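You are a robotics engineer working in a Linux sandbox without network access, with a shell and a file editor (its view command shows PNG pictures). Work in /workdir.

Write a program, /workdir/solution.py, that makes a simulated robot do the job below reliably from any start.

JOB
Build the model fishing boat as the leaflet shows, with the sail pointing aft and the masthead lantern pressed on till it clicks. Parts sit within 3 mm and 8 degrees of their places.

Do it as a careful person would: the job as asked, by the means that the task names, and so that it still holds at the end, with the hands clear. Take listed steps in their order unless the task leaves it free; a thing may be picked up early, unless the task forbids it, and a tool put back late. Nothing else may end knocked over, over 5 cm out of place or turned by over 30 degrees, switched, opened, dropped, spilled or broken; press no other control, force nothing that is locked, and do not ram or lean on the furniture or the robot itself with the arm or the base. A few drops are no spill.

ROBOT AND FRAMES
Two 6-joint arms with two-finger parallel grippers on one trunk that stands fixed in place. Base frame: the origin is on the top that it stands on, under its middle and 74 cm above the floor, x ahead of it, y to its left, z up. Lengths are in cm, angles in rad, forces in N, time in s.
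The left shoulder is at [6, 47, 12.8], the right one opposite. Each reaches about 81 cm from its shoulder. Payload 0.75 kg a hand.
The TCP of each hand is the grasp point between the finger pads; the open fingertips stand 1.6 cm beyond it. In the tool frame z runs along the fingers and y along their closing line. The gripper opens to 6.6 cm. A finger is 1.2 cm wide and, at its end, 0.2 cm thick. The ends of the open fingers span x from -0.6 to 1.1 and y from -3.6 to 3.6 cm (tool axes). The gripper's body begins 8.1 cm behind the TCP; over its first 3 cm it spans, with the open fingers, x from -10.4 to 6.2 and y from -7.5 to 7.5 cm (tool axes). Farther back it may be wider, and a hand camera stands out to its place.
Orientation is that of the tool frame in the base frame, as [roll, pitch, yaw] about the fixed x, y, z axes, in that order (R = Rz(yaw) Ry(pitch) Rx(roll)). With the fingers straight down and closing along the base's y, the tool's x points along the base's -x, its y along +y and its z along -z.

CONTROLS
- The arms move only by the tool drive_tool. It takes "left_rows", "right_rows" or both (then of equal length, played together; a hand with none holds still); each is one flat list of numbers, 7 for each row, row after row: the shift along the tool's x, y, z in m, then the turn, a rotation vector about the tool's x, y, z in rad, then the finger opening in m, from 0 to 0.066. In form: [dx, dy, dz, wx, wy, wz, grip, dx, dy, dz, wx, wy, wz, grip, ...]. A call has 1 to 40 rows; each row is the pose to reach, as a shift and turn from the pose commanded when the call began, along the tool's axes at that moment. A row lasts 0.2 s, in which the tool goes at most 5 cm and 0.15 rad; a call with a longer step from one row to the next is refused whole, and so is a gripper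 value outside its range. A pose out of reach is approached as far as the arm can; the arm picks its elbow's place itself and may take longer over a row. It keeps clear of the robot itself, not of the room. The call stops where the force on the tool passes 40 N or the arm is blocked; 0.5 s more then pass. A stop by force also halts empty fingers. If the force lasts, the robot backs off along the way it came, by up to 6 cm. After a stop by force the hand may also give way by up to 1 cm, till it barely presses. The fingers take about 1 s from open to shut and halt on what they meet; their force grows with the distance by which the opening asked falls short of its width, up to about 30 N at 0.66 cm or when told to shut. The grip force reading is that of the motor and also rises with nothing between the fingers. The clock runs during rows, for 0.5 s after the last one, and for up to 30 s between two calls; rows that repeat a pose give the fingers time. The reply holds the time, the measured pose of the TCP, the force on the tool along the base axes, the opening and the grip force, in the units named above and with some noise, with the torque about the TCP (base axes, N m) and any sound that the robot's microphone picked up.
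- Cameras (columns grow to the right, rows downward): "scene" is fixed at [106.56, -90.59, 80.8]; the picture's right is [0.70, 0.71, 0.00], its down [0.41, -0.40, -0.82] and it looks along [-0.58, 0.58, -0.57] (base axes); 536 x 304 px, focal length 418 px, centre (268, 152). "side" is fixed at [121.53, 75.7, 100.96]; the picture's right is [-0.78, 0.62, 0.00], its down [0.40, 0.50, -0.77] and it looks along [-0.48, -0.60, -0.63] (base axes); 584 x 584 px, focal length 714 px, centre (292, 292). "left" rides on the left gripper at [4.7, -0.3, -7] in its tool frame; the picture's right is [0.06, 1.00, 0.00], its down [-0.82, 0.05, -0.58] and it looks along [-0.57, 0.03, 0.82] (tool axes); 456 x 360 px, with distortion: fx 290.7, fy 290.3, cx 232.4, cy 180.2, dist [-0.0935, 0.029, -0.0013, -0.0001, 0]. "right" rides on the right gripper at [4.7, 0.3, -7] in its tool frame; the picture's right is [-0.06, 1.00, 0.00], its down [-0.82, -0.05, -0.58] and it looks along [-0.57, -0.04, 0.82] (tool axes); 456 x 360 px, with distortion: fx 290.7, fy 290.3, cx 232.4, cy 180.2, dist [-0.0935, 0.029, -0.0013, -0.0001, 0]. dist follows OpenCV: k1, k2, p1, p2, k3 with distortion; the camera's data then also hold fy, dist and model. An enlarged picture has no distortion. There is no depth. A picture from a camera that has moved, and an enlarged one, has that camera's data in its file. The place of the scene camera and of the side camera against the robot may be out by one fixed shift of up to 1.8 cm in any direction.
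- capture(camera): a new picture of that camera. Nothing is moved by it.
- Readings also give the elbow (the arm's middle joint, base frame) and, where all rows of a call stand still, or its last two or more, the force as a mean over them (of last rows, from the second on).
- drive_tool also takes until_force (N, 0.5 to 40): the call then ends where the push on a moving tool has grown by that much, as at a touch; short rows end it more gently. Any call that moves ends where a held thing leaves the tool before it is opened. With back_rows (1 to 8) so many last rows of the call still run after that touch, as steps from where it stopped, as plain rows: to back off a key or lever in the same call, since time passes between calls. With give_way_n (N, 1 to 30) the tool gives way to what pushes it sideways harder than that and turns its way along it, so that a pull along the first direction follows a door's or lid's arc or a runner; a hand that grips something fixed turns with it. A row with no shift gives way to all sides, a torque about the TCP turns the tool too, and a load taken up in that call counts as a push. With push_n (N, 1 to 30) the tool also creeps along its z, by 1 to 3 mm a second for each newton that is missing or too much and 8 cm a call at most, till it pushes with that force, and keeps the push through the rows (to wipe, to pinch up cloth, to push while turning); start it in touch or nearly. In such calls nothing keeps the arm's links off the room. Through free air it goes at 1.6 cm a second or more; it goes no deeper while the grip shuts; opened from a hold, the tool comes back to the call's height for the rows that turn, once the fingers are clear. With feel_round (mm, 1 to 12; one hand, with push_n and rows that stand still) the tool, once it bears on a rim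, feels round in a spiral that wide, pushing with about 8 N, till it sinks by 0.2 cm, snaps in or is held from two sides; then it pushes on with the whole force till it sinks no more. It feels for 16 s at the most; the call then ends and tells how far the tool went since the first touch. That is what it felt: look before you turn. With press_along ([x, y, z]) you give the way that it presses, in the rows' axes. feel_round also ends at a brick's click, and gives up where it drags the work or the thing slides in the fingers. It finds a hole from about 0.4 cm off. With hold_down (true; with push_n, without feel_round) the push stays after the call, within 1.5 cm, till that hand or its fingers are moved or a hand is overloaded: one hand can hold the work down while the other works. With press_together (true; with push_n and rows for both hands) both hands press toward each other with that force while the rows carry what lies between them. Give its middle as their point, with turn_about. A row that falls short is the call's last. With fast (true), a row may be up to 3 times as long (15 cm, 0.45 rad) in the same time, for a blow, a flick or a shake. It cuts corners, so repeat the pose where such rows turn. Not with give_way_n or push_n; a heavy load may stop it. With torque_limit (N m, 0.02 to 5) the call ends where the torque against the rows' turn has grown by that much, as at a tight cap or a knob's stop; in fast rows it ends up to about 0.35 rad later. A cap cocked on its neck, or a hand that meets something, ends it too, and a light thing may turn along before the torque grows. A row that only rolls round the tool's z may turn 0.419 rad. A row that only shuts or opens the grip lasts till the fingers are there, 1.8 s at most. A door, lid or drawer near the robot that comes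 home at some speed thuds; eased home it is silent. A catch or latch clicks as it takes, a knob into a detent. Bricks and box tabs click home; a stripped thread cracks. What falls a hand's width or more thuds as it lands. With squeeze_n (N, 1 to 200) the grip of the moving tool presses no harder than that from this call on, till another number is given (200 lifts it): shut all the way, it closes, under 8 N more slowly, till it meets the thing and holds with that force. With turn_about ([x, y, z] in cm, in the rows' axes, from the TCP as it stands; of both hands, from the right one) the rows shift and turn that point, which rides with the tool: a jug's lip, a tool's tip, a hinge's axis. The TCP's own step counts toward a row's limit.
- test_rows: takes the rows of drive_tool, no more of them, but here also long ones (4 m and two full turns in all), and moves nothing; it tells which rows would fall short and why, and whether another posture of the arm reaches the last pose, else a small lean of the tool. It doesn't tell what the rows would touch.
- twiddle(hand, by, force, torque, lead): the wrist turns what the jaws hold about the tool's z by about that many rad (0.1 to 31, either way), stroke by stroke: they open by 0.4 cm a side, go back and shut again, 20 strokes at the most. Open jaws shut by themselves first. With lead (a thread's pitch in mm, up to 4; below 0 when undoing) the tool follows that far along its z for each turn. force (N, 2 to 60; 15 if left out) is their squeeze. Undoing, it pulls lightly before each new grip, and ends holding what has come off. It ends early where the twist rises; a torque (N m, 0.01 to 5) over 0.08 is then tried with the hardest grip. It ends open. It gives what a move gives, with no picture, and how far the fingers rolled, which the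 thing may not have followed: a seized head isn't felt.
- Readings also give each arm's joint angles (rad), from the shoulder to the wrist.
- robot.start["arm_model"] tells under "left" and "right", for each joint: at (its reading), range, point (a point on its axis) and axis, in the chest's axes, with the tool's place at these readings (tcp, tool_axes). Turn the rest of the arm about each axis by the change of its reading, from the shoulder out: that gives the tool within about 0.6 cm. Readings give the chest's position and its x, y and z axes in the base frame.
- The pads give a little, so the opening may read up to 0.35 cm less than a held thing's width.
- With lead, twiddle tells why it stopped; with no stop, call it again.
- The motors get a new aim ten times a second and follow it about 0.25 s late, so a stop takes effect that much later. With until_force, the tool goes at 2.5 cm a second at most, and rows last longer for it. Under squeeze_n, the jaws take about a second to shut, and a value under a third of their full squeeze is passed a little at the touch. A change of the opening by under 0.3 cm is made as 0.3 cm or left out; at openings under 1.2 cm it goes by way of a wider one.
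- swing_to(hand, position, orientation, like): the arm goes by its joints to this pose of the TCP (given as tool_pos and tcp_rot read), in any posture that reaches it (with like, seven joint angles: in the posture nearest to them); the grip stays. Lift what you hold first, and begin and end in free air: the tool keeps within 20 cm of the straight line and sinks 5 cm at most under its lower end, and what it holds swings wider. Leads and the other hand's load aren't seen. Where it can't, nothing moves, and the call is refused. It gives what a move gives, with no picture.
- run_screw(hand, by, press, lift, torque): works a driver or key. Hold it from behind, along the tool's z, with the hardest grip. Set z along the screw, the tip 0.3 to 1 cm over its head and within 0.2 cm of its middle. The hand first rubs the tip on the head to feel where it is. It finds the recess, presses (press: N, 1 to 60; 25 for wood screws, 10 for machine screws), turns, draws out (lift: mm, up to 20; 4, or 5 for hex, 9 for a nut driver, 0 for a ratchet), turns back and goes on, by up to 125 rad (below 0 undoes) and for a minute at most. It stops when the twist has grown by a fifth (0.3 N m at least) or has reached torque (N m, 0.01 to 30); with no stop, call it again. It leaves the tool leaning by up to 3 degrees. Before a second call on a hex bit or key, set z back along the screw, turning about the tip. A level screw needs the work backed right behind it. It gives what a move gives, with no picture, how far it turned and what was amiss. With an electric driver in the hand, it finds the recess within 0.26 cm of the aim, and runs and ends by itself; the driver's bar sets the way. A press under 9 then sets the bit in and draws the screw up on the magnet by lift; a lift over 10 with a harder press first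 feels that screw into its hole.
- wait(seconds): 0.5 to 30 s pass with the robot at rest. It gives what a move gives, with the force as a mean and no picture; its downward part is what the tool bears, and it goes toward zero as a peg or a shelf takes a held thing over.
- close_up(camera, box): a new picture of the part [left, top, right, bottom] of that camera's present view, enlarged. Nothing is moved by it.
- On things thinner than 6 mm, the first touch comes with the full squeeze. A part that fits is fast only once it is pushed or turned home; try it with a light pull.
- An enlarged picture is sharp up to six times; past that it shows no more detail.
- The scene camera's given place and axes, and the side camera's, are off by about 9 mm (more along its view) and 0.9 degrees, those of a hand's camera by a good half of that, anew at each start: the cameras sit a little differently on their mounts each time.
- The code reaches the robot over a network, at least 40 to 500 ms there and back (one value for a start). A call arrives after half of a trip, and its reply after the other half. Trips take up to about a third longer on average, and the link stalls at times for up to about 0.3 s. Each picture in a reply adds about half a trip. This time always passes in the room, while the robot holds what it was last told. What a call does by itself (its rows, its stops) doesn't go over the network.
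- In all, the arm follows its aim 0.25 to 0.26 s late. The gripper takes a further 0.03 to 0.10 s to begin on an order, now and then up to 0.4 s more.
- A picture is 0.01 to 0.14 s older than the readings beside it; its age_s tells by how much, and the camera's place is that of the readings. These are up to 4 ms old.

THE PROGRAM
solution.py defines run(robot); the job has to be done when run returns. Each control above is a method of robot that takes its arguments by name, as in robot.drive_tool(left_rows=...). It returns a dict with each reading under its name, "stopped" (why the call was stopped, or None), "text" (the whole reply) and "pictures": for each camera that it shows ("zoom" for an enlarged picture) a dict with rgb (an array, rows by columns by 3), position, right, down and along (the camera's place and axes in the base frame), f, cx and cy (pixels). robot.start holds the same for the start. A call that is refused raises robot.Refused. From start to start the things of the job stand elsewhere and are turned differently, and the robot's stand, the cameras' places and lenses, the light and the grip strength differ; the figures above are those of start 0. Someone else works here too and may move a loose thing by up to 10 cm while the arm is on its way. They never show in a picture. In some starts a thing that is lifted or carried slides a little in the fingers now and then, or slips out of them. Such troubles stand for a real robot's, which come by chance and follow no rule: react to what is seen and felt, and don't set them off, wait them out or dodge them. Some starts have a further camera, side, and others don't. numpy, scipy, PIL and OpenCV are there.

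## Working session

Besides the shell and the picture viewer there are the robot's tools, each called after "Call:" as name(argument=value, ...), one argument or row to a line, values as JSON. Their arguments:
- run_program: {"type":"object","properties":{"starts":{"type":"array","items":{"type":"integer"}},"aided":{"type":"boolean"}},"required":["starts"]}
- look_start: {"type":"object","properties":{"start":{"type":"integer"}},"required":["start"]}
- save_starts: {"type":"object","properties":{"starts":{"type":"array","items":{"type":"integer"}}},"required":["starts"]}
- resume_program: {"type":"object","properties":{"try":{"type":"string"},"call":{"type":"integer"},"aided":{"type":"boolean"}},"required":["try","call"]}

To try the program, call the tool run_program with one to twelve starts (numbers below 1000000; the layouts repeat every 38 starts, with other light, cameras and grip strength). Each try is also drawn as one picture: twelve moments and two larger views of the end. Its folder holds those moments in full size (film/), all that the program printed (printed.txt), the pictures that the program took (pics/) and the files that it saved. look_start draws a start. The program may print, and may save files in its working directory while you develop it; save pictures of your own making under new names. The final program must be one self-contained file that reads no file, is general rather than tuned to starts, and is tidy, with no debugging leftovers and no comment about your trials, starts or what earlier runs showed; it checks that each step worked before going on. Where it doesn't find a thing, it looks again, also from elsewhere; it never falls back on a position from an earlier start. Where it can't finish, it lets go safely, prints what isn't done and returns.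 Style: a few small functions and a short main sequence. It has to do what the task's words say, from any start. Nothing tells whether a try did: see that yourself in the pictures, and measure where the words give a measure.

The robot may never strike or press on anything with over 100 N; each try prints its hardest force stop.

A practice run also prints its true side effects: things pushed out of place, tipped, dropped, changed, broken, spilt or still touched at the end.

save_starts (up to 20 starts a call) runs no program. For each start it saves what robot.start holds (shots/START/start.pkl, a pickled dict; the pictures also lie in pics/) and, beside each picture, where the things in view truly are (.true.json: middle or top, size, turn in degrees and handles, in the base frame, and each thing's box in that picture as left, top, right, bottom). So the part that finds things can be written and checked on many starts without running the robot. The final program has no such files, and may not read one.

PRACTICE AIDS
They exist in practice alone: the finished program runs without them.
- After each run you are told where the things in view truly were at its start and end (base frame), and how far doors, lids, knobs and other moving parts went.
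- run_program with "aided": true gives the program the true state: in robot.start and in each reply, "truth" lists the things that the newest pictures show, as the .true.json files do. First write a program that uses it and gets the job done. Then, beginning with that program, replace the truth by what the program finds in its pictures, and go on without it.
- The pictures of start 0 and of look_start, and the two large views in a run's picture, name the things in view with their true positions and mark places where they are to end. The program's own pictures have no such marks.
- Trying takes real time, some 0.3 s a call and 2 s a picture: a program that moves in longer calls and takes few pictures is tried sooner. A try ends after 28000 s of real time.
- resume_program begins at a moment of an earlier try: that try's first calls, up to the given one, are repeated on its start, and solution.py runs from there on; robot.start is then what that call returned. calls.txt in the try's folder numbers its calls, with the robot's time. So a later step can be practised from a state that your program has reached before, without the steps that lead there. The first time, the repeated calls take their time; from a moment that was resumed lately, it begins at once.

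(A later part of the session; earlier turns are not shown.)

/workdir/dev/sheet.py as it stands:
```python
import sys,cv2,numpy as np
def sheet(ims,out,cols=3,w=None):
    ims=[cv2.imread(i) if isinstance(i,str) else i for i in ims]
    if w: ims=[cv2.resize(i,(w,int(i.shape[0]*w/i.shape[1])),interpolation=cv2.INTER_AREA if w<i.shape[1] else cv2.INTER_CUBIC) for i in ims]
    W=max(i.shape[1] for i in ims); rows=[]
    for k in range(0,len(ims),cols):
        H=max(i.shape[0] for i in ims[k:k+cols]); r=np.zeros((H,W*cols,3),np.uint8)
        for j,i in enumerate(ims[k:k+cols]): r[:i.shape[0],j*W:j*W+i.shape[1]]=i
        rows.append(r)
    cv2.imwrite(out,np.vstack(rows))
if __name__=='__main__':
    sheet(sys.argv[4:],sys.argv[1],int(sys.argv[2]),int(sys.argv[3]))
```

```bash
cd /workdir && cat src/d_fit.py
```

```text
# ---------------------------------------------------------------- fitting models to pictures

def camera_pose(picture):
    T = pose(picture["position"])
    T[:3, :3] = Rotation.from_matrix(np.array([picture[k] for k in ("right", "down", "along")]).T).as_matrix()
    return T


def tone(rgb):
    """Log brightness, scaled down, and two log hue ratios: differences of these hardly depend on the light."""
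    return np.log(np.asarray(rgb, np.float32) + 20) @ np.float32([[0.2, 0.7, 0.4], [0.2, -0.7, 0.4], [0.2, 0, -0.8]])


class View:
    """A picture and the camera that took it."""

    def __init__(self, picture, camera):
        self.camera = camera
        self.rgb = picture["rgb"].astype(np.float32)
        self.size = np.array(self.rgb.shape[1::-1])
        self.focal = np.array([picture["f"], picture.get("fy", picture["f"])])
        self.centre = np.array([picture["cx"], picture["cy"]]) - 0.5
        self.lens = np.array(picture.get("dist", np.zeros(5)))

    def project(self, points):
        p = apply(inv(self.camera.pose), points)
        x, y = p[..., 0] / np.maximum(p[..., 2], 0.3), p[..., 1] / np.maximum(p[..., 2], 0.3)
        k1, k2, p1, p2, k3 = self.lens
        r2 = np.minimum(x * x + y * y, 1.5)
        radial = 1 + r2 * (k1 + r2 * (k2 + r2 * k3))
        bent = (x * radial + 2 * p1 * x * y + p2 * (r2 + 2 * x * x), y * radial + p1 * (r2 + 2 * y * y) + 2 * p2 * x * y)
        return np.stack(bent, -1) * self.focal + self.centre

    def scale(self, points):
        """Pixels to the centimetre at these points."""
        return self.focal[0] / norm(points - self.camera.place, axis=-1)

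    def shows(self, pixels, border=3):
        return ((pixels > border) & (pixels < self.size - 1 - border)).all(-1)

    def may_show(self, body):
        x, y, z = apply(inv(self.camera.pose), body.middle)
        low, high = -1.1 * self.centre / self.focal, 1.1 * (self.size - self.centre) / self.focal
        low, high = np.minimum(low, low / 1.1), np.maximum(high, high / 1.1)
        return bool(((low * z - (x, y)) / np.hypot(1, low) < body.shape.radius).all()
                    and (((x, y) - high * z) / np.hypot(1, high) < body.shape.radius).all())

    def colours(self, pixels):
        return cv2.remap(self.rgb, pixels.astype(np.float32), None, cv2.INTER_LINEAR, borderMode=cv2.BORDER_REPLICATE)

    def coarse(self, shrink):
        """The picture made smaller, and its edges as vectors of twice their normal's angle."""
        small = cv2.resize(self.rgb, None, fx=1 / shrink, fy=1 / shrink, interpolation=cv2.INTER_AREA)
        smooth = cv2.GaussianBlur(small, (0, 0), 0.7)
        gx, gy = [cv2.Sobel(smooth, -1, *order) / 8 for order in ((1, 0), (0, 1))]
        energy = (gx * gx + gy * gy).sum(2) + (0.04 * (smooth.mean(2) + 40)) ** 2
        return small, np.dstack([(gx * gx - gy * gy).sum(2) / energy, 2 * (gx * gy).sum(2) / energy])


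def doubled(normals):
    a, b = normals.T
    return np.float32([a * a - b * b, 2 * a * b]).T


def cast(bodies, origin, targets):
    """Distance, colour and normal of what is seen from origin in the direction of each target."""
    rays = unit(targets - origin)
    seen = np.tile(NOTHING, (len(rays), 1))
    for body in bodies:
        T, towards = body.pose, body.middle - origin
        near = np.flatnonzero(towards @ towards - (rays @ towards) ** 2 < body.shape.radius ** 2)
        if len(near):
            hits = body.shape.cast(apply(inv(T), origin), rays[near] @ T[:3, :3])
            nearer = hits[:, 0] < seen[near, 0]
            seen[near[nearer]] = hits[nearer]
    return seen


class Outline:
    """Points along the edges of one body that a view should show, given all bodies around."""

    def __init__(self, view, body, bodies, count):
        self.view, self.body = view, body
        shape, T, eye = body.shape, body.pose, view.camera.place
        to_eye = apply(inv(T), eye) - shape.starts
        front_a, front_b = (to_eye * shape.faces_a).sum(1) > 0, (to_eye * shape.faces_b).sum(1) > 0
        edges = np.flatnonzero((front_a != front_b) | (front_a & shape.sharp))
        spans = shape.ends - shape.starts
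        pixels = view.project(apply(T, shape.starts[edges, None] + np.linspace(0, 1, 9)[:, None] * spans[edges, None]))
        lengths = norm(np.diff(np.clip(pixels, 0, view.size), axis=1), axis=2)
        lengths *= view.shows(pixels[:, 1:]) | view.shows(pixels[:, :-1])
        marks = np.arange(0.5, lengths.sum(), max(3.0, lengths.sum() / count))
        place = np.interp(marks, np.r_[0, np.cumsum(lengths + 1e-9)], np.arange(lengths.size + 1) / 8)
        edge = edges[place.astype(int)]
        points, along = shape.starts[edge] + place[:, None] % 1 * spans[edge], unit(spans[edge])
        world = apply(T, points)
        across = unit(np.cross(world - eye, along @ T[:3, :3].T)) / view.scale(world)[:, None]
        on, plus, minus = np.split(cast(bodies, eye, np.vstack([world, world + 0.3 * across, world - 0.3 * across])), 3)
        contrast = norm(plus[:, 1:4] - minus[:, 1:4], axis=1) > 1
        step = abs(plus[:, 0] - minus[:, 0]) > 0.3 + 4 * norm(across, axis=1)
        crease = (plus[:, 4:] * minus[:, 4:]).sum(1) < 0.4
        keep = ((on[:, 0] > norm(world - eye, axis=1) - 0.05) & (contrast | step | crease | shape.is_line[edge])
                & view.shows(view.project(world)))
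        self.points, self.along, self.is_line = points[keep], along[keep], shape.is_line[edge[keep]]
        change = tone(plus[keep, 1:4]) - tone(minus[keep, 1:4])
        known = (plus[keep, 1] >= 0) & (minus[keep, 1] >= 0) & (norm(change, axis=1) > 0.25)
        self.polarity = unit(change) * known[:, None]
        self.scale = view.scale(world[keep])
        self.support = np.zeros(len(self.points))

    def pixels(self):
        """Where the points fall in the picture, and the edge normals there."""
        pixels, further = self.view.project(apply(self.body.pose, [self.points, self.points + 0.01 * self.along]))
        return pixels, unit(further - pixels)[:, ::-1] * (-1, 1)

    def motion(self, movers):
        """Pixel motion of each point for a small shift and turn of each mover, in its parent's axes."""
        C, world = self.view.camera.pose, apply(self.body.pose, self.points)
        p = apply(inv(C), world)
        gain = (C[:3, :2].T - (p[:, :2] / p[:, 2:])[:, :, None] * C[:3, 2]) * (self.view.focal[0] / p[:, 2])[:, None, None]
        result = np.zeros((len(p), 2, len(movers), 6))
        for k, mover in enumerate(movers):
            sign = (mover in self.body.chain()) - (mover in self.view.camera.chain())
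            if sign:
                axes = sign * (mover.parent.pose[:3, :3] if mover.parent else np.eye(3))
                result[:, :, k, :3] = gain @ axes
                result[:, :, k, 3:] = np.cross((world - mover.place)[:, None], gain) @ axes
        return result.reshape(len(p), 2, 6 * len(movers))

    def match(self, spread):
        """Offset along each normal to the likeliest picture edge within some spreads, and the normals."""
        pixels, normals = self.pixels()
        reach = np.ceil(min(3 * spread.max(), 60)) + 3
        offsets = np.arange(-reach, reach + 0.1, 0.5)
        line = pixels[:, None] + offsets[:, None] * normals[:, None]
        profile = sum(self.view.colours(line + k * normals[:, None, ::-1] * (1, -1)) for k in (-1, 0, 1)) / 3
        grey = cv2.transform(profile, np.full((1, 3), 1 / 3))
        strength = np.where(self.is_line[:, None], 6 * smoothed(smoothed(grey, 1.5, True), 1.5, True),
                            length(smoothed(profile, 1.5, True))) / (smoothed(grey, 4) + 40)
        change = smoothed(tone(profile), 2.5, True)
        agreement = np.clip(0.3 + 1.5 * (change @ self.polarity[:, :, None])[:, :, 0] / (length(change) + 1e-9), 0, 1)
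        agreement[~self.polarity.any(1)] = 1
        left, mid, right = strength[:, :-2], strength[:, 1:-1], strength[:, 2:]
        where = offsets[1:-1] + 0.25 * np.clip((right - left) / np.maximum(2 * mid - left - right, 1e-9), -1, 1)
        clear = np.clip((mid - 0.006) / 0.03, 0, 1) * ((mid > left) & (mid >= right)) * agreement[:, 1:-1]
        odds = clear * np.sqrt(np.maximum(mid, 0) / (mid * clear).max(1, keepdims=True).clip(1e-6))
        odds = odds * np.exp(-0.5 * (where / spread[:, None]) ** 2)
        best = np.arange(len(pixels)), odds.argmax(1)
        self.support = odds[best] / (odds.sum(1) + 0.15)
        return where[best], normals


def smoothed(rows, sigma, slope=False):
    """Each row, or its slope, after Gaussian smoothing."""
    x = np.arange(-int(3.5 * sigma), int(3.5 * sigma) + 1)
    kernel = cv2.getGaussianKernel(len(x), sigma).T * (x / sigma ** 2 if slope else 1)
    return cv2.filter2D(rows, -1, kernel, borderType=cv2.BORDER_REPLICATE)


def length(image):
    return np.sqrt(cv2.transform(image * image, np.ones((1, 3))))


def trace(views, shown, bodies):
    """The outlines of the shown bodies in each view."""
    outlines = []
    for view in views:
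        around = [body for body in bodies if view.may_show(body)]
        outlines += [Outline(view, body, around, 1200 if body.name == "hull" else 300) for body in shown if body in around]
    return [outline for outline in outlines if len(outline.points)]


def nudge(movers, steps):
    for mover, step in zip(movers, steps.reshape(-1, 6)):
        T = pose(turn=step[3:]) @ mover.local
        T[:3, 3] = mover.local[:3, 3] + step[:3]
        mover.local = T


def stiffness(slack):
    return 1 / np.maximum(np.concatenate(list(slack.values())), 1e-5) ** 2


class Fit:
    """Moves bodies until the outlines of the shown ones lie on the pictures' edges.

    slack maps each body that may move to how far it may be out (three shifts, three turns, in its
    parent's axes). spread is how far (cm) the outlines may be off to begin with."""

    def __init__(self, views, shown, bodies, slack, spread, priors=None):
        priors = priors or [body.local for body in slack]
        for spreads in np.split(np.geomspace(spread, 0.02, 12), 2):
            self.outlines = trace(views, shown, bodies)
            for spread in spreads:
                normal = np.diag(stiffness(slack))
                pull = normal @ np.concatenate([difference(prior, body.local) for body, prior in zip(slack, priors)])
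                for outline in self.outlines:
                    blur = np.hypot(0.8, spread * outline.scale)
                    offset, normals = outline.match(blur)
                    rows = (normals[:, None] @ outline.motion(slack))[:, 0]
                    weighted = rows.T * 0.3 * outline.support / blur ** 2
                    normal += weighted @ rows
                    pull += weighted @ offset
                nudge(slack, np.linalg.solve(normal, pull))
        covariance = inv(normal)
        self.covariance = {body: covariance[6 * k:6 * k + 6, 6 * k:6 * k + 6] for k, body in enumerate(slack)}

    def support(self, *bodies):
        """The share of these bodies' outlines (or of all) that lies on edges."""
        shares = [outline.support for outline in self.outlines if not bodies or outline.body in bodies]
        return sum(share.sum() for share in shares) / (sum(map(len, shares)) + 5)


def search(view, shown, bodies, slack, reach, rolls=(0,)):
    """Moves bodies roughly into place from a guess that is up to reach pixels, and a roll, out in one view."""
    outlines = trace([view], shown, bodies)
    if not outlines:
        return
    shrink = float(np.clip(reach / 16, 1, 6))
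    small, edges = view.coarse(shrink)
    slopes = np.dstack([cv2.Sobel(tone(small), -1, *order) / 8 for order in ((1, 0), (0, 1))])
    r = int(reach / shrink)
    features = np.dstack([slopes / np.sqrt((slopes ** 2).sum(2, keepdims=True) + 0.04 ** 2), edges])
    features = np.pad(features, ((r, r), (r, r), (0, 0)))
    pixels, normals = (np.vstack(part) for part in zip(*(o.pixels() for o in outlines)))
    polarity = np.vstack([o.polarity for o in outlines])
    steps = ~np.concatenate([o.is_line for o in outlines])
    weights = np.float32(np.hstack([normals[:, :1] * polarity, normals[:, 1:] * polarity, doubled(normals) / 2]))
    best, shifts = -np.inf, None
    for roll in rolls:
        rolled = (pixels - pixels.mean(0)) @ at(yaw=roll)[:2, :2].T + pixels.mean(0)
        cells = np.clip((rolled + 0.5) / shrink, 0, np.array(small.shape[1::-1]) - 1).astype(int)
        score = np.zeros((2 * r + 1, 2 * r + 1), np.float32)
        for (x, y), weight in zip(cells[steps], weights[steps]):
            score += features[y:y + 2 * r + 1, x:x + 2 * r + 1] @ weight
        _, peak, _, cell = cv2.minMaxLoc(score)
        if peak > best:
            best, shifts = peak, rolled + (np.array(cell) - r) * shrink - pixels
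    rows = np.vstack([o.motion(slack) for o in outlines]).reshape(shifts.size, -1)
    nudge(slack, np.linalg.solve(np.diag(stiffness(slack)) * len(rows) / 10 + rows.T @ rows, rows.T @ shifts.ravel()))


def likeness(colours, colour):
    return np.exp(-((tone(colours) - tone(colour)) ** 2).sum(-1) / 0.12)


class Scanner:
    """Scores one view for a body standing at each place of a level grid."""

    def __init__(self, view, body, others, centre, reach, step):
        self.view, self.body, self.cells = view, body, 2 * int(reach / step) + 1
        shrink = max(1.0, step * view.scale(centre))
        small, self.edges = view.coarse(shrink)
        self.inside = np.ones(small.shape[:2], np.float32)
        unexplained = self.inside.copy()
        for other in others:
            for corners, colour in zip(other.shape.solids, other.shape.colours):
                if likeness(body.shape.colours, colour).max() > 0.3:
                    outline = cv2.convexHull(np.int32((view.project(apply(other.pose, corners)) + 0.5) / shrink))
                    cv2.fillConvexPoly(unexplained, outline, 0.4)
        self.likeness = {colour: likeness(small, colour) * unexplained for colour in set(map(tuple, body.shape.colours))}
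        lens = np.array([[view.focal[0], 0, view.centre[0] + 0.5 - shrink / 2],
                         [0, view.focal[1], view.centre[1] + 0.5 - shrink / 2], [0, 0, shrink]])
        self.projection = lens @ inv(view.camera.pose)[:3] @ at(-step * (self.cells // 2), -step * (self.cells // 2))
        self.step = step

    def sample(self, image, point):
        """What the image shows of this point of the body, for each place of the grid."""
        warp = np.column_stack([self.projection[:, :2] * self.step, self.projection @ (*point, 1)])
        return cv2.warpPerspective(image, warp, (self.cells, self.cells), flags=cv2.INTER_LINEAR | cv2.WARP_INVERSE_MAP)

    def shares(self):
        """For each place: the shares of matching edges, of matching colours, and of the body in view."""
        view, body = self.view, self.body
        outline = Outline(view, body, [body], 250 if body.name == "hull" else 100)
        corners = view.project(apply(body.pose, body.shape.corners))
        grid = np.dstack(np.meshgrid(*np.linspace(corners.min(0), corners.max(0), 11)[1:-1].T)).reshape(-1, 2)
        rays = unit(np.c_[(grid - view.centre) / view.focal, np.ones(len(grid))] @ view.camera.pose[:3, :3].T)
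        hits = cast([body], view.camera.place, view.camera.place + rays)
        surface = [(view.camera.place + hit[0] * ray, tuple(hit[1:4])) for hit, ray in zip(hits, rays) if hit[1] >= 0]
        steps = ~outline.is_line
        if not steps.any() or not surface:
            return np.zeros((3, self.cells, self.cells))
        edges = zip(apply(body.pose, outline.points[steps]), doubled(outline.pixels()[1][steps]))
        return np.array([sum(cv2.transform(self.sample(self.edges, point), normal[None]) for point, normal in edges) / steps.sum(),
                         sum(self.sample(self.likeness[colour], point) for point, colour in surface) / len(surface),
                         np.mean([self.sample(self.inside, point) for point, _ in surface[::6]], 0)])


def scan(views, body, others, guesses, reach, step):
    """For each guess, the best pose within a level shift of it: a list of (score, pose), best first."""
    scanners = [Scanner(view, body, others, guesses[0][:3, 3], reach, step) for view in views]
    found = []
    for body.local in guesses:
        edges, colours, seen = sum(scanner.shares() for scanner in scanners)
        _, score, _, cell = cv2.minMaxLoc(np.sqrt(edges.clip(0) * colours) / np.maximum(seen + 0.1, 1))
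        found.append((score, at(*(np.array(cell) - len(seen) // 2) * step) @ body.local))
    return sorted(found, key=lambda entry: -entry[0])
```

```bash
cd /workdir && cat src/e_arm.py src/f_bench.py src/g_plan.py
```

```text
# ---------------------------------------------------------------- the arms

UPPER_ARM, FOREARM, WRIST = 30.59, 30.0, 19.97
JOINT_RANGE = np.array([(-2.9, -1.5, 0.33, -2.6, 0.12, -2.9), (2.9, 1.37, 2.8, 2.6, 2.1, 2.9)])
FINGERTIPS = np.array([0.4, 0, 1.59])
OPEN = 6.6


class Trouble(Exception):
    """A step did not go as it should."""


def spin(axis, angles):
    T = np.tile(np.eye(4), np.shape(angles) + (1, 1))
    i, j = {"y": (2, 0), "z": (0, 1)}[axis]
    T[..., i, i] = T[..., j, j] = np.cos(angles)
    T[..., j, i], T[..., i, j] = np.sin(angles), -np.sin(angles)
    return T


def links(joints):
    """Elbow, wrist and tool poses from the shoulder. At all joints zero the arm points straight up."""
    q = np.moveaxis(joints, -1, 0)
    elbow = spin("z", q[0]) @ spin("y", q[1]) @ at(z=UPPER_ARM)
    wrist = elbow @ spin("y", q[2]) @ at(z=FOREARM)
    return elbow, wrist, wrist @ spin("z", q[3]) @ spin("y", q[4]) @ spin("z", q[5]) @ at(z=WRIST)


def joint_angles(tool):
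    """The inverse of links, elbow up. For a pose out of reach the arm is stretched out towards it."""
    x, y, z = np.moveaxis(tool[..., :3, 3] - WRIST * tool[..., :3, 2], -1, 0)
    bend = np.arccos(np.clip((x * x + y * y + z * z - UPPER_ARM ** 2 - FOREARM ** 2) / (2 * UPPER_ARM * FOREARM), -1, 0.985))
    waist = np.arctan2(y, x)
    lean = np.arctan2(np.hypot(x, y), z) - np.arctan2(FOREARM * np.sin(bend), UPPER_ARM + FOREARM * np.cos(bend))
    M = spin("y", -lean - bend) @ spin("z", -waist) @ tool
    return np.stack([waist, lean, bend, np.arctan2(M[..., 1, 2], M[..., 0, 2]), np.arccos(M[..., 2, 2].clip(-1, 1)),
                     np.arctan2(M[..., 2, 1], -M[..., 2, 0])], -1)


def pointing(tips, heading, pitch):
    """The tool pose with its fingertips at tips, pitched from straight down towards heading (degrees)."""
    return at(*tips, heading) @ spin("y", np.radians(180 - pitch)) @ pose(-FINGERTIPS)


class Arm:
    """One arm. It learns how its readings differ from the truth and how far each joint trails its aim."""

    ERRORS = np.array([0.9] * 3 + [0.012] * 3 + [0.015, 0.008, 0.012, 0.05, 0.05, 0.05] + [0.1] * 3 + [0.006] * 3)

    def __init__(self, robot, side):
        self.robot, self.side = robot, side
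        self.shoulder = pose(np.add(robot.start["arm_model"][side]["point"][1], robot.start["chest position"]))
        self.errors, self.sightings, self.remainder = np.zeros(18), [], np.eye(4)
        self.rising, self.trim = np.ones(6, int), np.zeros((2, 6))
        self.hand, self.load, self.grip, self.opening = Body(side + " hand"), None, OPEN, None
        self.read(robot.start)
        self.aim = self.reading
        self.camera = Body(side, local=inv(self.reading) @ camera_pose(robot.start["pictures"][side]), parent=self.hand)
        self.home = pointing(self.shoulder[:3, 3] * (1, 1.12, 1) + (26, 0, 12), 0, 10)

    def read(self, reply):
        self.reply = reply
        self.reading = pose(reply[self.side + "_tool_pos"], Rotation.from_euler("xyz", reply[self.side + "_tcp_rot"]).as_rotvec())
        self.joints = joint_angles(inv(self.shoulder) @ self.reading)
        self.hand.local = self.hand_at(self.joints)
        if reply[self.side + "_gripper_width"] != self.opening:
            self.opening = reply[self.side + "_gripper_width"]
            self.hand.shape = hand_shape(self.opening)

    def model(self, joints, errors):
        return self.shoulder @ pose(errors[:3], errors[3:6]) @ links(joints + errors[6:12])[2] @ pose(errors[12:15], errors[15:])

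    def hand_at(self, joints):
        return self.model(joints, self.errors) @ self.remainder

    def joints_for(self, hand):
        base = self.shoulder @ pose(self.errors[:3], self.errors[3:6])
        return joint_angles(inv(base) @ hand @ inv(pose(self.errors[12:15], self.errors[15:]) @ self.remainder)) - self.errors[6:12]

    def learn(self, covariance):
        """Takes the hand's present pose, which was just fitted to pictures, as a measurement."""
        weight = np.linalg.cholesky(inv(covariance + np.diag([0.06] * 3 + [0.002] * 3) ** 2)).T
        self.sightings = [s for s in self.sightings if norm(s[0] - self.joints) > 0.05] + [(self.joints, self.hand.pose, weight)]
        joints, seen, weights = map(np.array, zip(*self.sightings))

        def misfit(scaled):
            hands = self.model(joints, scaled * self.ERRORS)
            gaps = np.c_[(hands - seen)[:, :3, 3], Rotation.from_matrix((hands @ inv(seen))[:, :3, :3]).as_rotvec()]
            return np.r_[(weights @ gaps[:, :, None]).ravel(), scaled]

        self.errors = least_squares(misfit, self.errors / self.ERRORS, loss="soft_l1", f_scale=2, ftol=1e-3).x * self.ERRORS
        self.remainder = inv(self.model(self.joints, self.errors)) @ self.hand.pose

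    def lag(self, joints):
        """How far each joint's aim has to lie beyond where it is to rest, given the way it last went."""
        out = norm(links(joints)[1][:2, 3]) - 50
        friction = np.array([(-3, -35 - 0.76 * out, -17.5, -3, -5, -4.5), (3, -5 - 0.22 * out, -0.5, 6, 4, 4.5)]) / 1000
        return (friction + self.trim)[self.rising, range(6)]

    def follow(self, path, free=True, **options):
        """Drives through these joint positions, one to a row. free says that nothing is touched at the end."""
        aims, farthest = [], self.joints
        for joints in path:
            going = abs(joints - farthest) > 0.0025
            self.rising = np.where(going, joints > farthest, self.rising)
            farthest = np.where(going | ((joints > farthest) == self.rising), joints, farthest)
            aims.append(self.shoulder @ links(joints + self.lag(joints))[2])
        for first in range(0, len(aims), 40):
            self.drive(aims[first:first + 40], **options)
        if free:
            went = np.ptp(path, axis=0) > 0.006
            self.trim[self.rising, range(6)] += went * (path[-1] - self.joints)

    def drive(self, aims, **options):
        steps = [inv(self.aim) @ aim for aim in aims]
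        rows = [float(value) for step in steps for value in (*step[:3, 3] / 100, *turn_of(step), self.grip / 100)]
        self.read(self.robot.drive_tool(**{self.side + "_rows": rows}, **options))
        self.aim = aims[-1]
        if self.reply["stopped"]:
            self.aim = self.shoulder @ links(self.joints + self.lag(self.joints))[2]
            raise Trouble(f"the {self.side} arm stopped: {self.reply['stopped']}")

    def glide(self, waypoints, speed=3.0):
        """Joint positions from here through the waypoints, at most speed cm apart, easing in and out."""
        waypoints = np.array([self.joints, *waypoints])
        changes = abs(np.diff(waypoints, axis=0))
        along = np.r_[0, np.cumsum(np.maximum(norm(changes * (75, 75, 45, 0, 0, 0), axis=1), 28 * changes.sum(1)) + 1e-6)]
        rows = int(np.ceil(along[-1] / speed)) + 3
        pace = np.minimum(np.minimum(np.arange(1, rows + 1) / 2, np.arange(rows, 0, -1) ** 1.5 / 8), 1)
        return np.array([np.interp(np.cumsum(pace) / pace.sum() * along[-1], along, column) for column in waypoints.T]).T

    def move(self, hand, speed=1.0, free=True, **options):
        """Takes the hand to this pose in a straight line."""
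        step = difference(hand, self.hand.pose)
        line = [pose(self.hand.place + k * step[:3], k * step[3:]) @ pose(-self.hand.place) @ self.hand.pose for k in np.linspace(0, 1, 7)[1:]]
        self.follow(self.glide(self.joints_for(np.array(line)), speed), free, **options)

    def settle(self, hand):
        """Comes down on this pose so that every joint is already going the way it will go on downwards."""
        goal = self.joints_for(hand)
        down = goal - self.joints_for(at(z=0.5) @ hand)
        down = np.where(down > -0.0005, 1, -1) * np.maximum(abs(down), 0.008)
        self.follow(np.vstack([self.glide([goal - down], 1.5), goal - down * np.c_[[1, 0.7, 0.4, 0.15, 0, 0]]]))

        self.grip = min(opening, OPEN)
        self.drive([self.aim] * 2)

    def swing_home(self):
        """Goes home in a way that leaves no doubt about the arm's aim."""
        self.read(self.robot.swing_to(hand=self.side, position=self.home[:3, 3].tolist(),
                                      orientation=Rotation.from_matrix(self.home[:3, :3]).as_euler("xyz").tolist()))
        self.aim, self.trim = self.home, np.zeros((2, 6))


# ---------------------------------------------------------------- what is on the table

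def level(shift, turn):
    """Slack of a body that slides on a level top."""
    return [shift, shift, 0, 0, 0, turn]


def loose(shift, turn):
    return [shift] * 3 + [turn] * 3


class Bench:
    """The robot, its cameras and all that is known about the things in front of it."""

    def __init__(self, robot):
        self.robot = robot
        self.arms = [Arm(robot, side) for side in ("right", "left")]
        self.cameras = [Body(name, local=camera_pose(picture)) for name, picture in robot.start["pictures"].items()
                        if name in ("scene", "side")]
        self.table = Body("table", Shape(block(80, 140, -3, 0, TABLE, 30, outlined=False)), at())
        self.hull, self.leaflet = Body("hull", hull_shape()), Body("leaflet", leaflet_shape())
        self.trays = [Body("tray", tray_shape()) for _ in self.arms]
        self.holders = {"foremast": Body("round holder", Shape(rod(1.505, 0, 1.42, WOOD, bevel=0.08))),
                        "sail": Body("square holder", Shape(block(2.66, 2.66, 0, 1.75, WOOD)))}
        self.parts = {part.name: part for part in kit()}

    def things(self, *but):
        """Everything on the table whose place is known."""
        everything = [self.hull, self.leaflet, *self.trays, *self.holders.values(), *self.parts.values()]
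        return [body for body in everything if body.local is not None and body not in but]

    def bodies(self, *but):
        return self.things(*but) + [body for body in (self.table, *(arm.hand for arm in self.arms)) if body not in but]

    def carrier(self, part):
        return self.parts.get(part.carrier, self.hull)

    def view(self, camera, point=None, radius=None):
        """A new picture, enlarged about a point if one is given; None if the camera cannot see that point."""
        if point is None:
            return View(self.robot.capture(camera=camera.name)["pictures"][camera.name], camera)
        whole = View(self.robot.start["pictures"][camera.name], camera)
        half = max(radius * whole.scale(point), whole.size[1] / 12)
        box = np.clip(whole.project(point) + [[-half], [half]], 0, whole.size)
        if (box[1] - box[0]).min() < 0.7 * half:
            return None
        return View(self.robot.close_up(camera=camera.name, box=box.ravel().tolist())["pictures"]["zoom"], camera)

    def close_ups(self, point, radius):
        return [view for view in (self.view(camera, point, radius) for camera in self.cameras) if view]

    def locate(self, body, views, guesses, reach, step):
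        """The likeliest pose of a body within a level shift of one of the guesses, with its score."""
        others = [other for other in self.things(body) if other not in self.trays]
        return scan(views, body, others, guesses, reach, step)[0] if views else (0.0, None)


def find_furnishings(bench):
    """Finds hull, trays and leaflet, and makes the fixed cameras agree about them."""
    views = [bench.view(camera) for camera in bench.cameras]
    given = [camera.local for camera in bench.cameras]
    hulls = [bench.locate(bench.hull, [view], [at(48, 0, 0, yaw) for yaw in range(0, 360, 8)], 26, 0.8) for view in views]
    score, bench.hull.local = max(hulls, key=lambda entry: entry[0])
    if score < 0.35:
        raise Trouble("the hull is not to be seen")
    for view in views:
        search(view, [bench.hull], bench.bodies(), {view.camera: loose(1.5, 0.01)}, 9 * view.scale(bench.hull.place))

    def agree(spread):
        slack = {camera: loose(1.5, 0.012) for camera in bench.cameras} | {body: level(3, 0.1) for body in bench.things()}
        return Fit(views, bench.things(), bench.bodies(), slack, spread, given + [body.local for body in bench.things()])

    agree(0.8)
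    for body, x, y, yaws in ((bench.trays[0], 50, -32, range(0, 180, 6)), (bench.trays[1], 50, 32, range(0, 180, 6)),
                             (bench.leaflet, 20, 0, range(50, 135, 4))):
        score, body.local = bench.locate(body, views, [at(x, y, 0, yaw) for yaw in yaws], 22, 1.0)
        note(body.name, round(score, 2))
        if score < 0.25:
            raise Trouble(f"a {body.name} is not to be seen")
    agree(1.0)
    tiles = {body: bench.close_ups(body.place + (0, 0, 3), 16) for body in (*bench.trays, bench.hull)}
    views = sum(tiles.values(), [])
    note("agree", agree(0.3).support())
    return tiles


def turns(period, step=10):
    return np.arange(0, period or 1, step)


def find_parts(bench, tiles):
    """Finds the parts on the trays, large ones first, so that small ones are not taken for pieces of them."""
    small = sorted((part for part in bench.parts.values() if part.name not in bench.holders), key=lambda part: -part.shape.radius)
    for body, period in [(bench.holders["sail"], 90), (bench.holders["foremast"], 0)] + [(part, part.period) for part in small]:
        found = [(*bench.locate(body, tiles[tray], [at(*tray.place[:2], TRAY_Z, yaw) for yaw in turns(period)], 14, 0.3 if period else 0.18), tiles[tray])
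                 for tray in bench.trays]
        score, body.local, views = max(found, key=lambda entry: entry[0])
        note(body.name, [round(f[0], 2) for f in found], round(Fit(views, [body], bench.bodies(), {body: level(0.5, 0.2 * bool(period))}, 0.3).support(), 2))
    views = sum(tiles.values(), [])
    for name, holder in bench.holders.items():
        part = bench.parts[name]
        score, part.local = bench.locate(part, views, [holder.pose @ at(yaw=yaw) for yaw in turns(part.period, 90)], 0.1, 0.3)
        note(name, round(score, 2), Fit(views, [part], bench.bodies(), {part: [0.03, 0.03, 0, 0.03, 0.03, 0.05]}, 0.25).support())
    slack = {camera: loose(0.5, 0.005) for camera in bench.cameras} | {body: level(0.1, 0.01) for body in bench.things()}
    note("all", Fit(views, bench.things(), bench.bodies(), slack, 0.1).support())


def calibrate(bench, arm):
    """Finds how the hand camera sits, from the fingers, and where the hand truly is in a few postures."""
    tray = bench.trays[bench.arms.index(arm)]
    for body, swing, pitch in ((tray, 0, 5), (tray, 50, 20), (tray, -50, 20), (bench.hull, 15, 25)):
        heading = np.degrees(np.arctan2(*(body.place - arm.shoulder[:3, 3])[1::-1])) + swing
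        back = (22 - body.middle[2]) * np.tan(np.radians(pitch + 20))
        stations = [pointing(apply(at(*body.place, heading), (-back - more, 0, 22)), heading, pitch) for more in range(0, 16, 3)]
        joints = arm.joints_for(np.array(stations))
        usable = np.isfinite(strain(joints)) & (clearance(arm, joints, OPEN, bench.bodies(arm.hand), enough=5) > 4)
        if not usable.any():
            continue
        travel(bench, arm, stations[usable.argmax()], margin=4)
        view = bench.view(arm.camera)
        if not arm.sightings:
            mount = [arm.camera.local]
            search(view, [arm.hand], [arm.hand], {arm.camera: loose(0.5, 0.002)}, 50)
            note("fingers", Fit([view], [arm.hand], [arm.hand], {arm.camera: loose(0.5, 0.006)}, 0.5, mount).support(), (arm.camera.local - mount[0])[:3, 3])
        expected, slack = [arm.hand.pose], {arm.hand: loose(1.0, 0.06)}
        search(view, bench.things(), bench.bodies(), slack, 50, np.arange(-6, 7, 2))
        fit = Fit([view], bench.things(), bench.bodies(), slack, 0.6, expected)
        note("cal", fit.support(), difference(arm.hand.pose, expected[0]))
        if fit.support() > 0.55:
            arm.learn(fit.covariance[arm.hand])
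    if len(arm.sightings) < 2:
        raise Trouble(f"the {arm.side} hand's camera does not make out the table")


# ---------------------------------------------------------------- choosing grasps and ways

@functools.cache
def hand_points(opening):
    """Points all over the gripper and its camera."""
    points = [(5.2 + x, y, z - 7.8) for x, y, z in itertools.product((-1.2, 0, 1.2), repeat=3)]
    for corners in hand_shape(opening).solids:
        gap = 1.0 if corners[:, 2].max() > 0 else 1.8
        counts = [int(norm(corners[k] - corners[0]) / gap) + 2 for k in (1, 3, 4)]
        for level in np.linspace(corners[:4], corners[4:], counts[2]):
            points += [p for a, b in np.linspace(level[[0, 1]], level[[3, 2]], counts[1]) for p in np.linspace(a, b, counts[0])]
    return np.array(points)


def clearance(arm, joints, opening, obstacles, load=None, enough=2.5):
    """For each joint position, how far the arm and its load stay from the obstacles, counted up to enough."""
    points = hand_points(round(opening, 1))
    if load:
        points = np.vstack([points, apply(load.local, load.shape.samples)])
    hands = arm.hand_at(joints)
    elbow, wrist, _ = (link[:, :3, 3] for link in links(joints))
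    limbs = np.concatenate([np.linspace(elbow / 3, elbow, 5, axis=1), np.linspace(elbow, wrist, 9, axis=1)], 1) + arm.shoulder[:3, 3]
    points = points @ hands[:, :3, :3].swapaxes(1, 2) + hands[:, None, :3, 3]
    room = np.full(len(joints), float(enough))
    for cloud, radius in ((points, 0.0), (limbs, 4.0)):
        low, high = cloud.min((0, 1)), cloud.max((0, 1))
        for body in obstacles:
            middle, within = body.middle, body.shape.radius + radius + enough
            if norm(middle - middle.clip(low, high)) < within:
                step, point = np.nonzero(norm(cloud - middle, axis=2) < within)
                np.minimum.at(room, step, body.shape.distance(apply(inv(body.pose), cloud[step, point]), enough + radius) - radius)
    return room


def strain(joints):
    """How awkward these joint positions are; infinite outside the joints' range."""
    inside = ((joints > JOINT_RANGE[0]) & (joints < JOINT_RANGE[1])).all(-1)
    cost = 4 * (0.8 - joints[..., 2]).clip(0) ** 2 + 0.5 * joints[..., 3] ** 2 + 0.1 * joints[..., 5] ** 2
    return np.where(inside, cost, np.inf)


def easiest(arm, hands, rise, opening, obstacles, limit):
    """Of these hand poses, the one that the arm comes down on best from rise cm above, and its cost."""
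    joints = arm.joints_for(np.array([at(z=z) for z in np.linspace(0, rise, 2 + int(rise / 2))]) @ np.array(hands)[:, None])
    strains, best = strain(joints).max(1), (np.inf, None)
    for k in np.argsort(strains):
        if strains[k] >= min(best[0], limit):
            break
        room = clearance(arm, joints[k], opening, obstacles, enough=1.5).min()
        cost = strains[k] + 2 * (1.5 - room) ** 2 if room > 0.3 else np.inf
        if cost < best[0]:
            best = cost, hands[k]
    return best


def travel(bench, arm, hand, margin=2.0):
    """Takes the hand to this pose by the lowest way that keeps clear of everything."""
    start, goal = arm.joints, arm.joints_for(hand)
    obstacles = bench.bodies(arm.hand, arm.load)
    opening = arm.opening if arm.load else max(arm.opening, arm.grip)
    ends = clearance(arm, np.array([start, goal]), opening, obstacles, arm.load, margin)
    ways = []
    for rises in sorted(itertools.product((0, 3, 7, 12, 18, 25), repeat=2), key=sum):
        up, down = (arm.joints_for(np.array([at(z=z) @ end for z in (rise / 3, 2 * rise / 3, rise)])).clip(*JOINT_RANGE)
                    for rise, end in zip(rises, (arm.hand.pose, hand)))
        way = [*up, *down[::-1], goal]
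        joints = arm.glide(way, 4.0)
        places = arm.hand_at(joints)[:, :3, 3]
        needed = np.minimum(ends[0] + 0.25 * norm(places - arm.hand.place, axis=1), ends[1] + 0.25 * norm(places - hand[:3, 3], axis=1))
        ways.append(((needed.clip(None, margin) - clearance(arm, joints, opening, obstacles, arm.load, margin)).max(), way))
        if ways[-1][0] < 0.3:
            break
    shortfall, way = min(ways, key=lambda entry: entry[0])
    if shortfall > 0.7 * margin:
        raise Trouble(f"there is no clear way for the {arm.side} arm")
    arm.remainder = np.eye(4) if norm(hand[:3, 3] - arm.hand.place) > 8 else arm.remainder
    arm.follow(arm.glide(way, 3.5))


def jaw_width(width):
    return min(width + 2.2, OPEN)


def plan(bench, arm, part):
    """The best way for this arm to take a part to its seat: cost, hand poses at both ends, width gripped."""
    seat, obstacles = bench.carrier(part).pose @ part.seat, bench.bodies(arm.hand, part)
    alike = [at(yaw=yaw) for yaw in range(0, 360, part.period or 12)]
    sides = [(yaw, width) for k, width in enumerate(part.widths) for yaw in range(90 * k, part.period or 1, 180)]
    if part.name == "sail":
        sides = [(yaw, part.widths[0]) for yaw in range(0, 360, 15)]
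    best = np.inf, None, None, None
    for pitch, height, (yaw, width) in itertools.product((20, 12, 28, 4, 35, 41, 47, 55, 65), part.heights, sides):
        grasp, cost = pointing((0, 0, height), yaw, pitch), ((pitch - 15) / 25) ** 2
        if cost < best[0]:
            putting, put = easiest(arm, [seat @ turn @ grasp for turn in alike], part.travel + 2, jaw_width(width), obstacles, best[0] - cost)
            taking, take = easiest(arm, [part.pose @ turn @ grasp for turn in alike], 4, jaw_width(width), obstacles, best[0] - cost - putting) if put is not None else (np.inf, None)
            if cost + putting + taking < best[0]:
                best = cost + putting + taking, take, put, width
    return best
```

```bash
cd /workdir && cat dev/hook.py dev/ld.py dev/x1.py dev/t9.py
```

```text
# ---- development hook
import os, pickle, time, traceback
cv2.setNumThreads(1)
np.set_printoptions(precision=2, suppress=True, linewidth=200)
_T0 = time.time(); _N = [0, 0]; _TRUTH = {}
_LOG = open("notes.txt", "w", buffering=1)
def note(*a):
    print(f"[{_N[0]} {time.time()-_T0:.0f} {time.process_time():.0f}]", *[round(float(x), 2) if isinstance(x, (float, np.floating)) else x for x in a], file=_LOG)
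class _Rec:
    def __init__(s, robot):
        s._r = robot; s.start = robot.start; s.Refused = robot.Refused; s._f = open("stream.pkl", "wb"); pickle.dump(("start", {}, robot.start), s._f)
    def __getattr__(s, name):
        def call(**kw):
            r = getattr(s._r, name)(**kw); _N[0] += 1
            q = dict(r); q["pictures"] = {k: dict(p, rgb=cv2.imencode(".png", p["rgb"])[1]) for k, p in r.get("pictures", {}).items()}
            pickle.dump((name, kw, q), s._f); s._f.flush()
            for t in r.get("truth") or []: _TRUTH[t["name"]] = t
            extra = [l for l in r["text"].splitlines() if l and not l.startswith(("time_s", "left_", "right_", "chest"))]
            if extra and not r.get("pictures"): note("TEXT", name, extra)
            return r
        return call
def _draw(view, outs, scale=1.5):
    im = cv2.resize(view.rgb[:, :, ::-1].astype(np.uint8), None, fx=scale, fy=scale, interpolation=cv2.INTER_CUBIC)
    for o in outs:
        if o.view is view:
            for p, s in zip(o.pixels()[0], o.support):
                cv2.circle(im, tuple(np.int32(((p + .5) * scale - .5) * 16)), 10, (0, 255, 0) if s > .4 else (255, 0, 255), -1, cv2.LINE_AA, 4)
    return cv2.resize(im, (int(im.shape[1] * 540 / im.shape[0]), 540), interpolation=cv2.INTER_AREA)
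_fit_init = Fit.__init__
def _fit(self, views, *a, **k):
    _fit_init(self, views, *a, **k); _N[1] += 1
    if views: cv2.imwrite(f"fit_{_N[0]:04d}_{_N[1]:03d}.jpg", np.hstack([_draw(v, self.outlines) for v in views[:4]]), [1, 88])
Fit.__init__ = _fit
_run = run
def run(robot):
    try: _run(_Rec(robot))
    except Exception: note(traceback.format_exc()); print(traceback.format_exc()[-600:])
    note("end")
import sys,pickle,json,time,os,glob
os.environ['OMP_NUM_THREADS']=os.environ['OPENBLAS_NUM_THREADS']='1'
sys.path.insert(0,'/workdir/dev')
for f in sorted(glob.glob('/workdir/src/*.py')): exec(compile(open(f).read(),f,'exec'))
cv2.setNumThreads(1)
from sheet import sheet
np.set_printoptions(precision=3,suppress=True,linewidth=200)
NAMES={'model boat hull':'hull','boat leaflet':'leaflet','cabin block':'cabin','wheelhouse block':'wheelhouse','wheelhouse roof':'roof','boat funnel':'funnel','red side lantern':'red lantern','green side lantern':'green lantern','model lifebuoy':'lifebuoy','foremast':'foremast','mizzen sail':'sail','hatch cover':'hatch cover','model capstan':'capstan','lookout barrel':'barrel','masthead lantern':'masthead lantern','teal parts tray':'tray'}
def draw(view,outs,scale=2):
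    im=cv2.resize(view.rgb[:,:,::-1].astype(np.uint8),None,fx=scale,fy=scale,interpolation=cv2.INTER_CUBIC)
    for o in outs:
        if o.view is view and len(o.points):
            for p,s in zip(o.pixels()[0],o.support):
                cv2.circle(im,tuple(np.int32(((p+.5)*scale-.5)*16)),12,(0,255,0) if s>.4 else (255,0,255),-1,cv2.LINE_AA,4)
    return im


def run(robot):
    bench = Bench(robot)
    for arm in bench.arms: arm.swing_home()
    find_parts(bench, find_furnishings(bench))
    for b in bench.things(): note(b.name, b.place, yaw_of(b.pose))
    arm = bench.arms[0]; hull = bench.hull
    calibrate(bench, arm)
    side = min((90, -90), key=lambda s: abs((yaw_of(hull.pose) + s - 45 + 180) % 360 - 180))
    G = pointing((2.4, 0, DECK_Z + 0.45), side, 25)
    arm.grip = 5.6
    travel(bench, arm, at(z=3) @ hull.pose @ G)
    def look():
        before = arm.hand.pose
        fit = Fit([bench.view(arm.camera)] + bench.close_ups(hull.middle, 14), [hull, arm.hand], bench.bodies(), {arm.hand: loose(.2, .005), hull: [.5, .5, .1, .02, .02, .05]}, 0.6)
        note("look", fit.support(hull), fit.support(arm.hand), difference(arm.hand.pose, before), hull.place, yaw_of(hull.pose), _TRUTH["model boat hull"])
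    look()
    arm.move(hull.pose @ G); note(difference(arm.hand.pose, hull.pose @ G)); look()
    arm.set_grip(0); note(arm.opening, arm.reply["right_grasp_force"]); look()
    for k in range(6):
        hull.ride_on(arm.hand)
        goal = at(-1.2, 0.8) @ hull.pose @ at(yaw=8 if abs(yaw_of(hull.pose @ G @ spin("y", np.pi))) < 20 and k == 0 or k and sg > 0 else -8)
        sg = yaw_of(inv(hull.pose) @ goal)
        arm.move(at(*goal[:2, 3], 0.1, yaw_of(goal)) @ G, free=False); note(arm.reply["right_contact_force"], arm.opening, goal[:3, 3], yaw_of(goal))
        hull.ride_on(None); look()
    arm.set_grip(5.6); arm.move(at(z=6) @ arm.hand.pose); look()
    travel(bench, arm, arm.home)
from ld import *
LAY=pickle.load(open('tmp/lay.pkl','rb'))
class R: pass
def true_bench(s):
    r=R(); r.start=pickle.load(open(f'shots/{s}/start.pkl','rb')); b=Bench(r); T=LAY[s]
    tp=lambda t,z:at(*t['centre'][:2],z,t['yaw'])
    b.hull.local=tp(T['hull'],0); b.leaflet.local=tp(T['boat leaflet'],0) if 'boat leaflet' in T else at(16,0,0,90)
    for t in T.values():
        if NAMES[t['name']] in b.parts: b.parts[NAMES[t['name']]].local=tp(t,.5)
    b.parts['sail'].local=b.parts['sail'].local@at(2.45)
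    for n in b.holders: b.holders[n].local=b.parts[n].local
    b.trays[0].local=b.parts['roof'].local@at(4,.5,-.5); b.trays[1].local=b.parts['hatch cover'].local@at(4.5,0,-.5)
    for a in b.arms: a.hand.local=a.home; a.joints=a.joints_for(a.home)
    return b
if __name__=='__main__':
  for s in (0,1,2,4,5,6,9,10,11,14,15,17,19,20,22,23,28,31,32,33,34,35)[int(sys.argv[1])::2]:
    b=true_bench(s); out=''; t=time.time()
    for p in b.parts.values():
        a=b.arms[int(p.place[1]>0)]; c,take,put,w=plan(b,a,p)
        out+=f' {p.name[:3]} {c:.1f}'+(f'/{180-tilt_of(put):.0f}' if put is not None else '')
        p.parent=b.carrier(p); p.local=p.seat
    print(s,int(yaw_of(b.hull.pose)),out,round(time.time()-t),flush=True)
```

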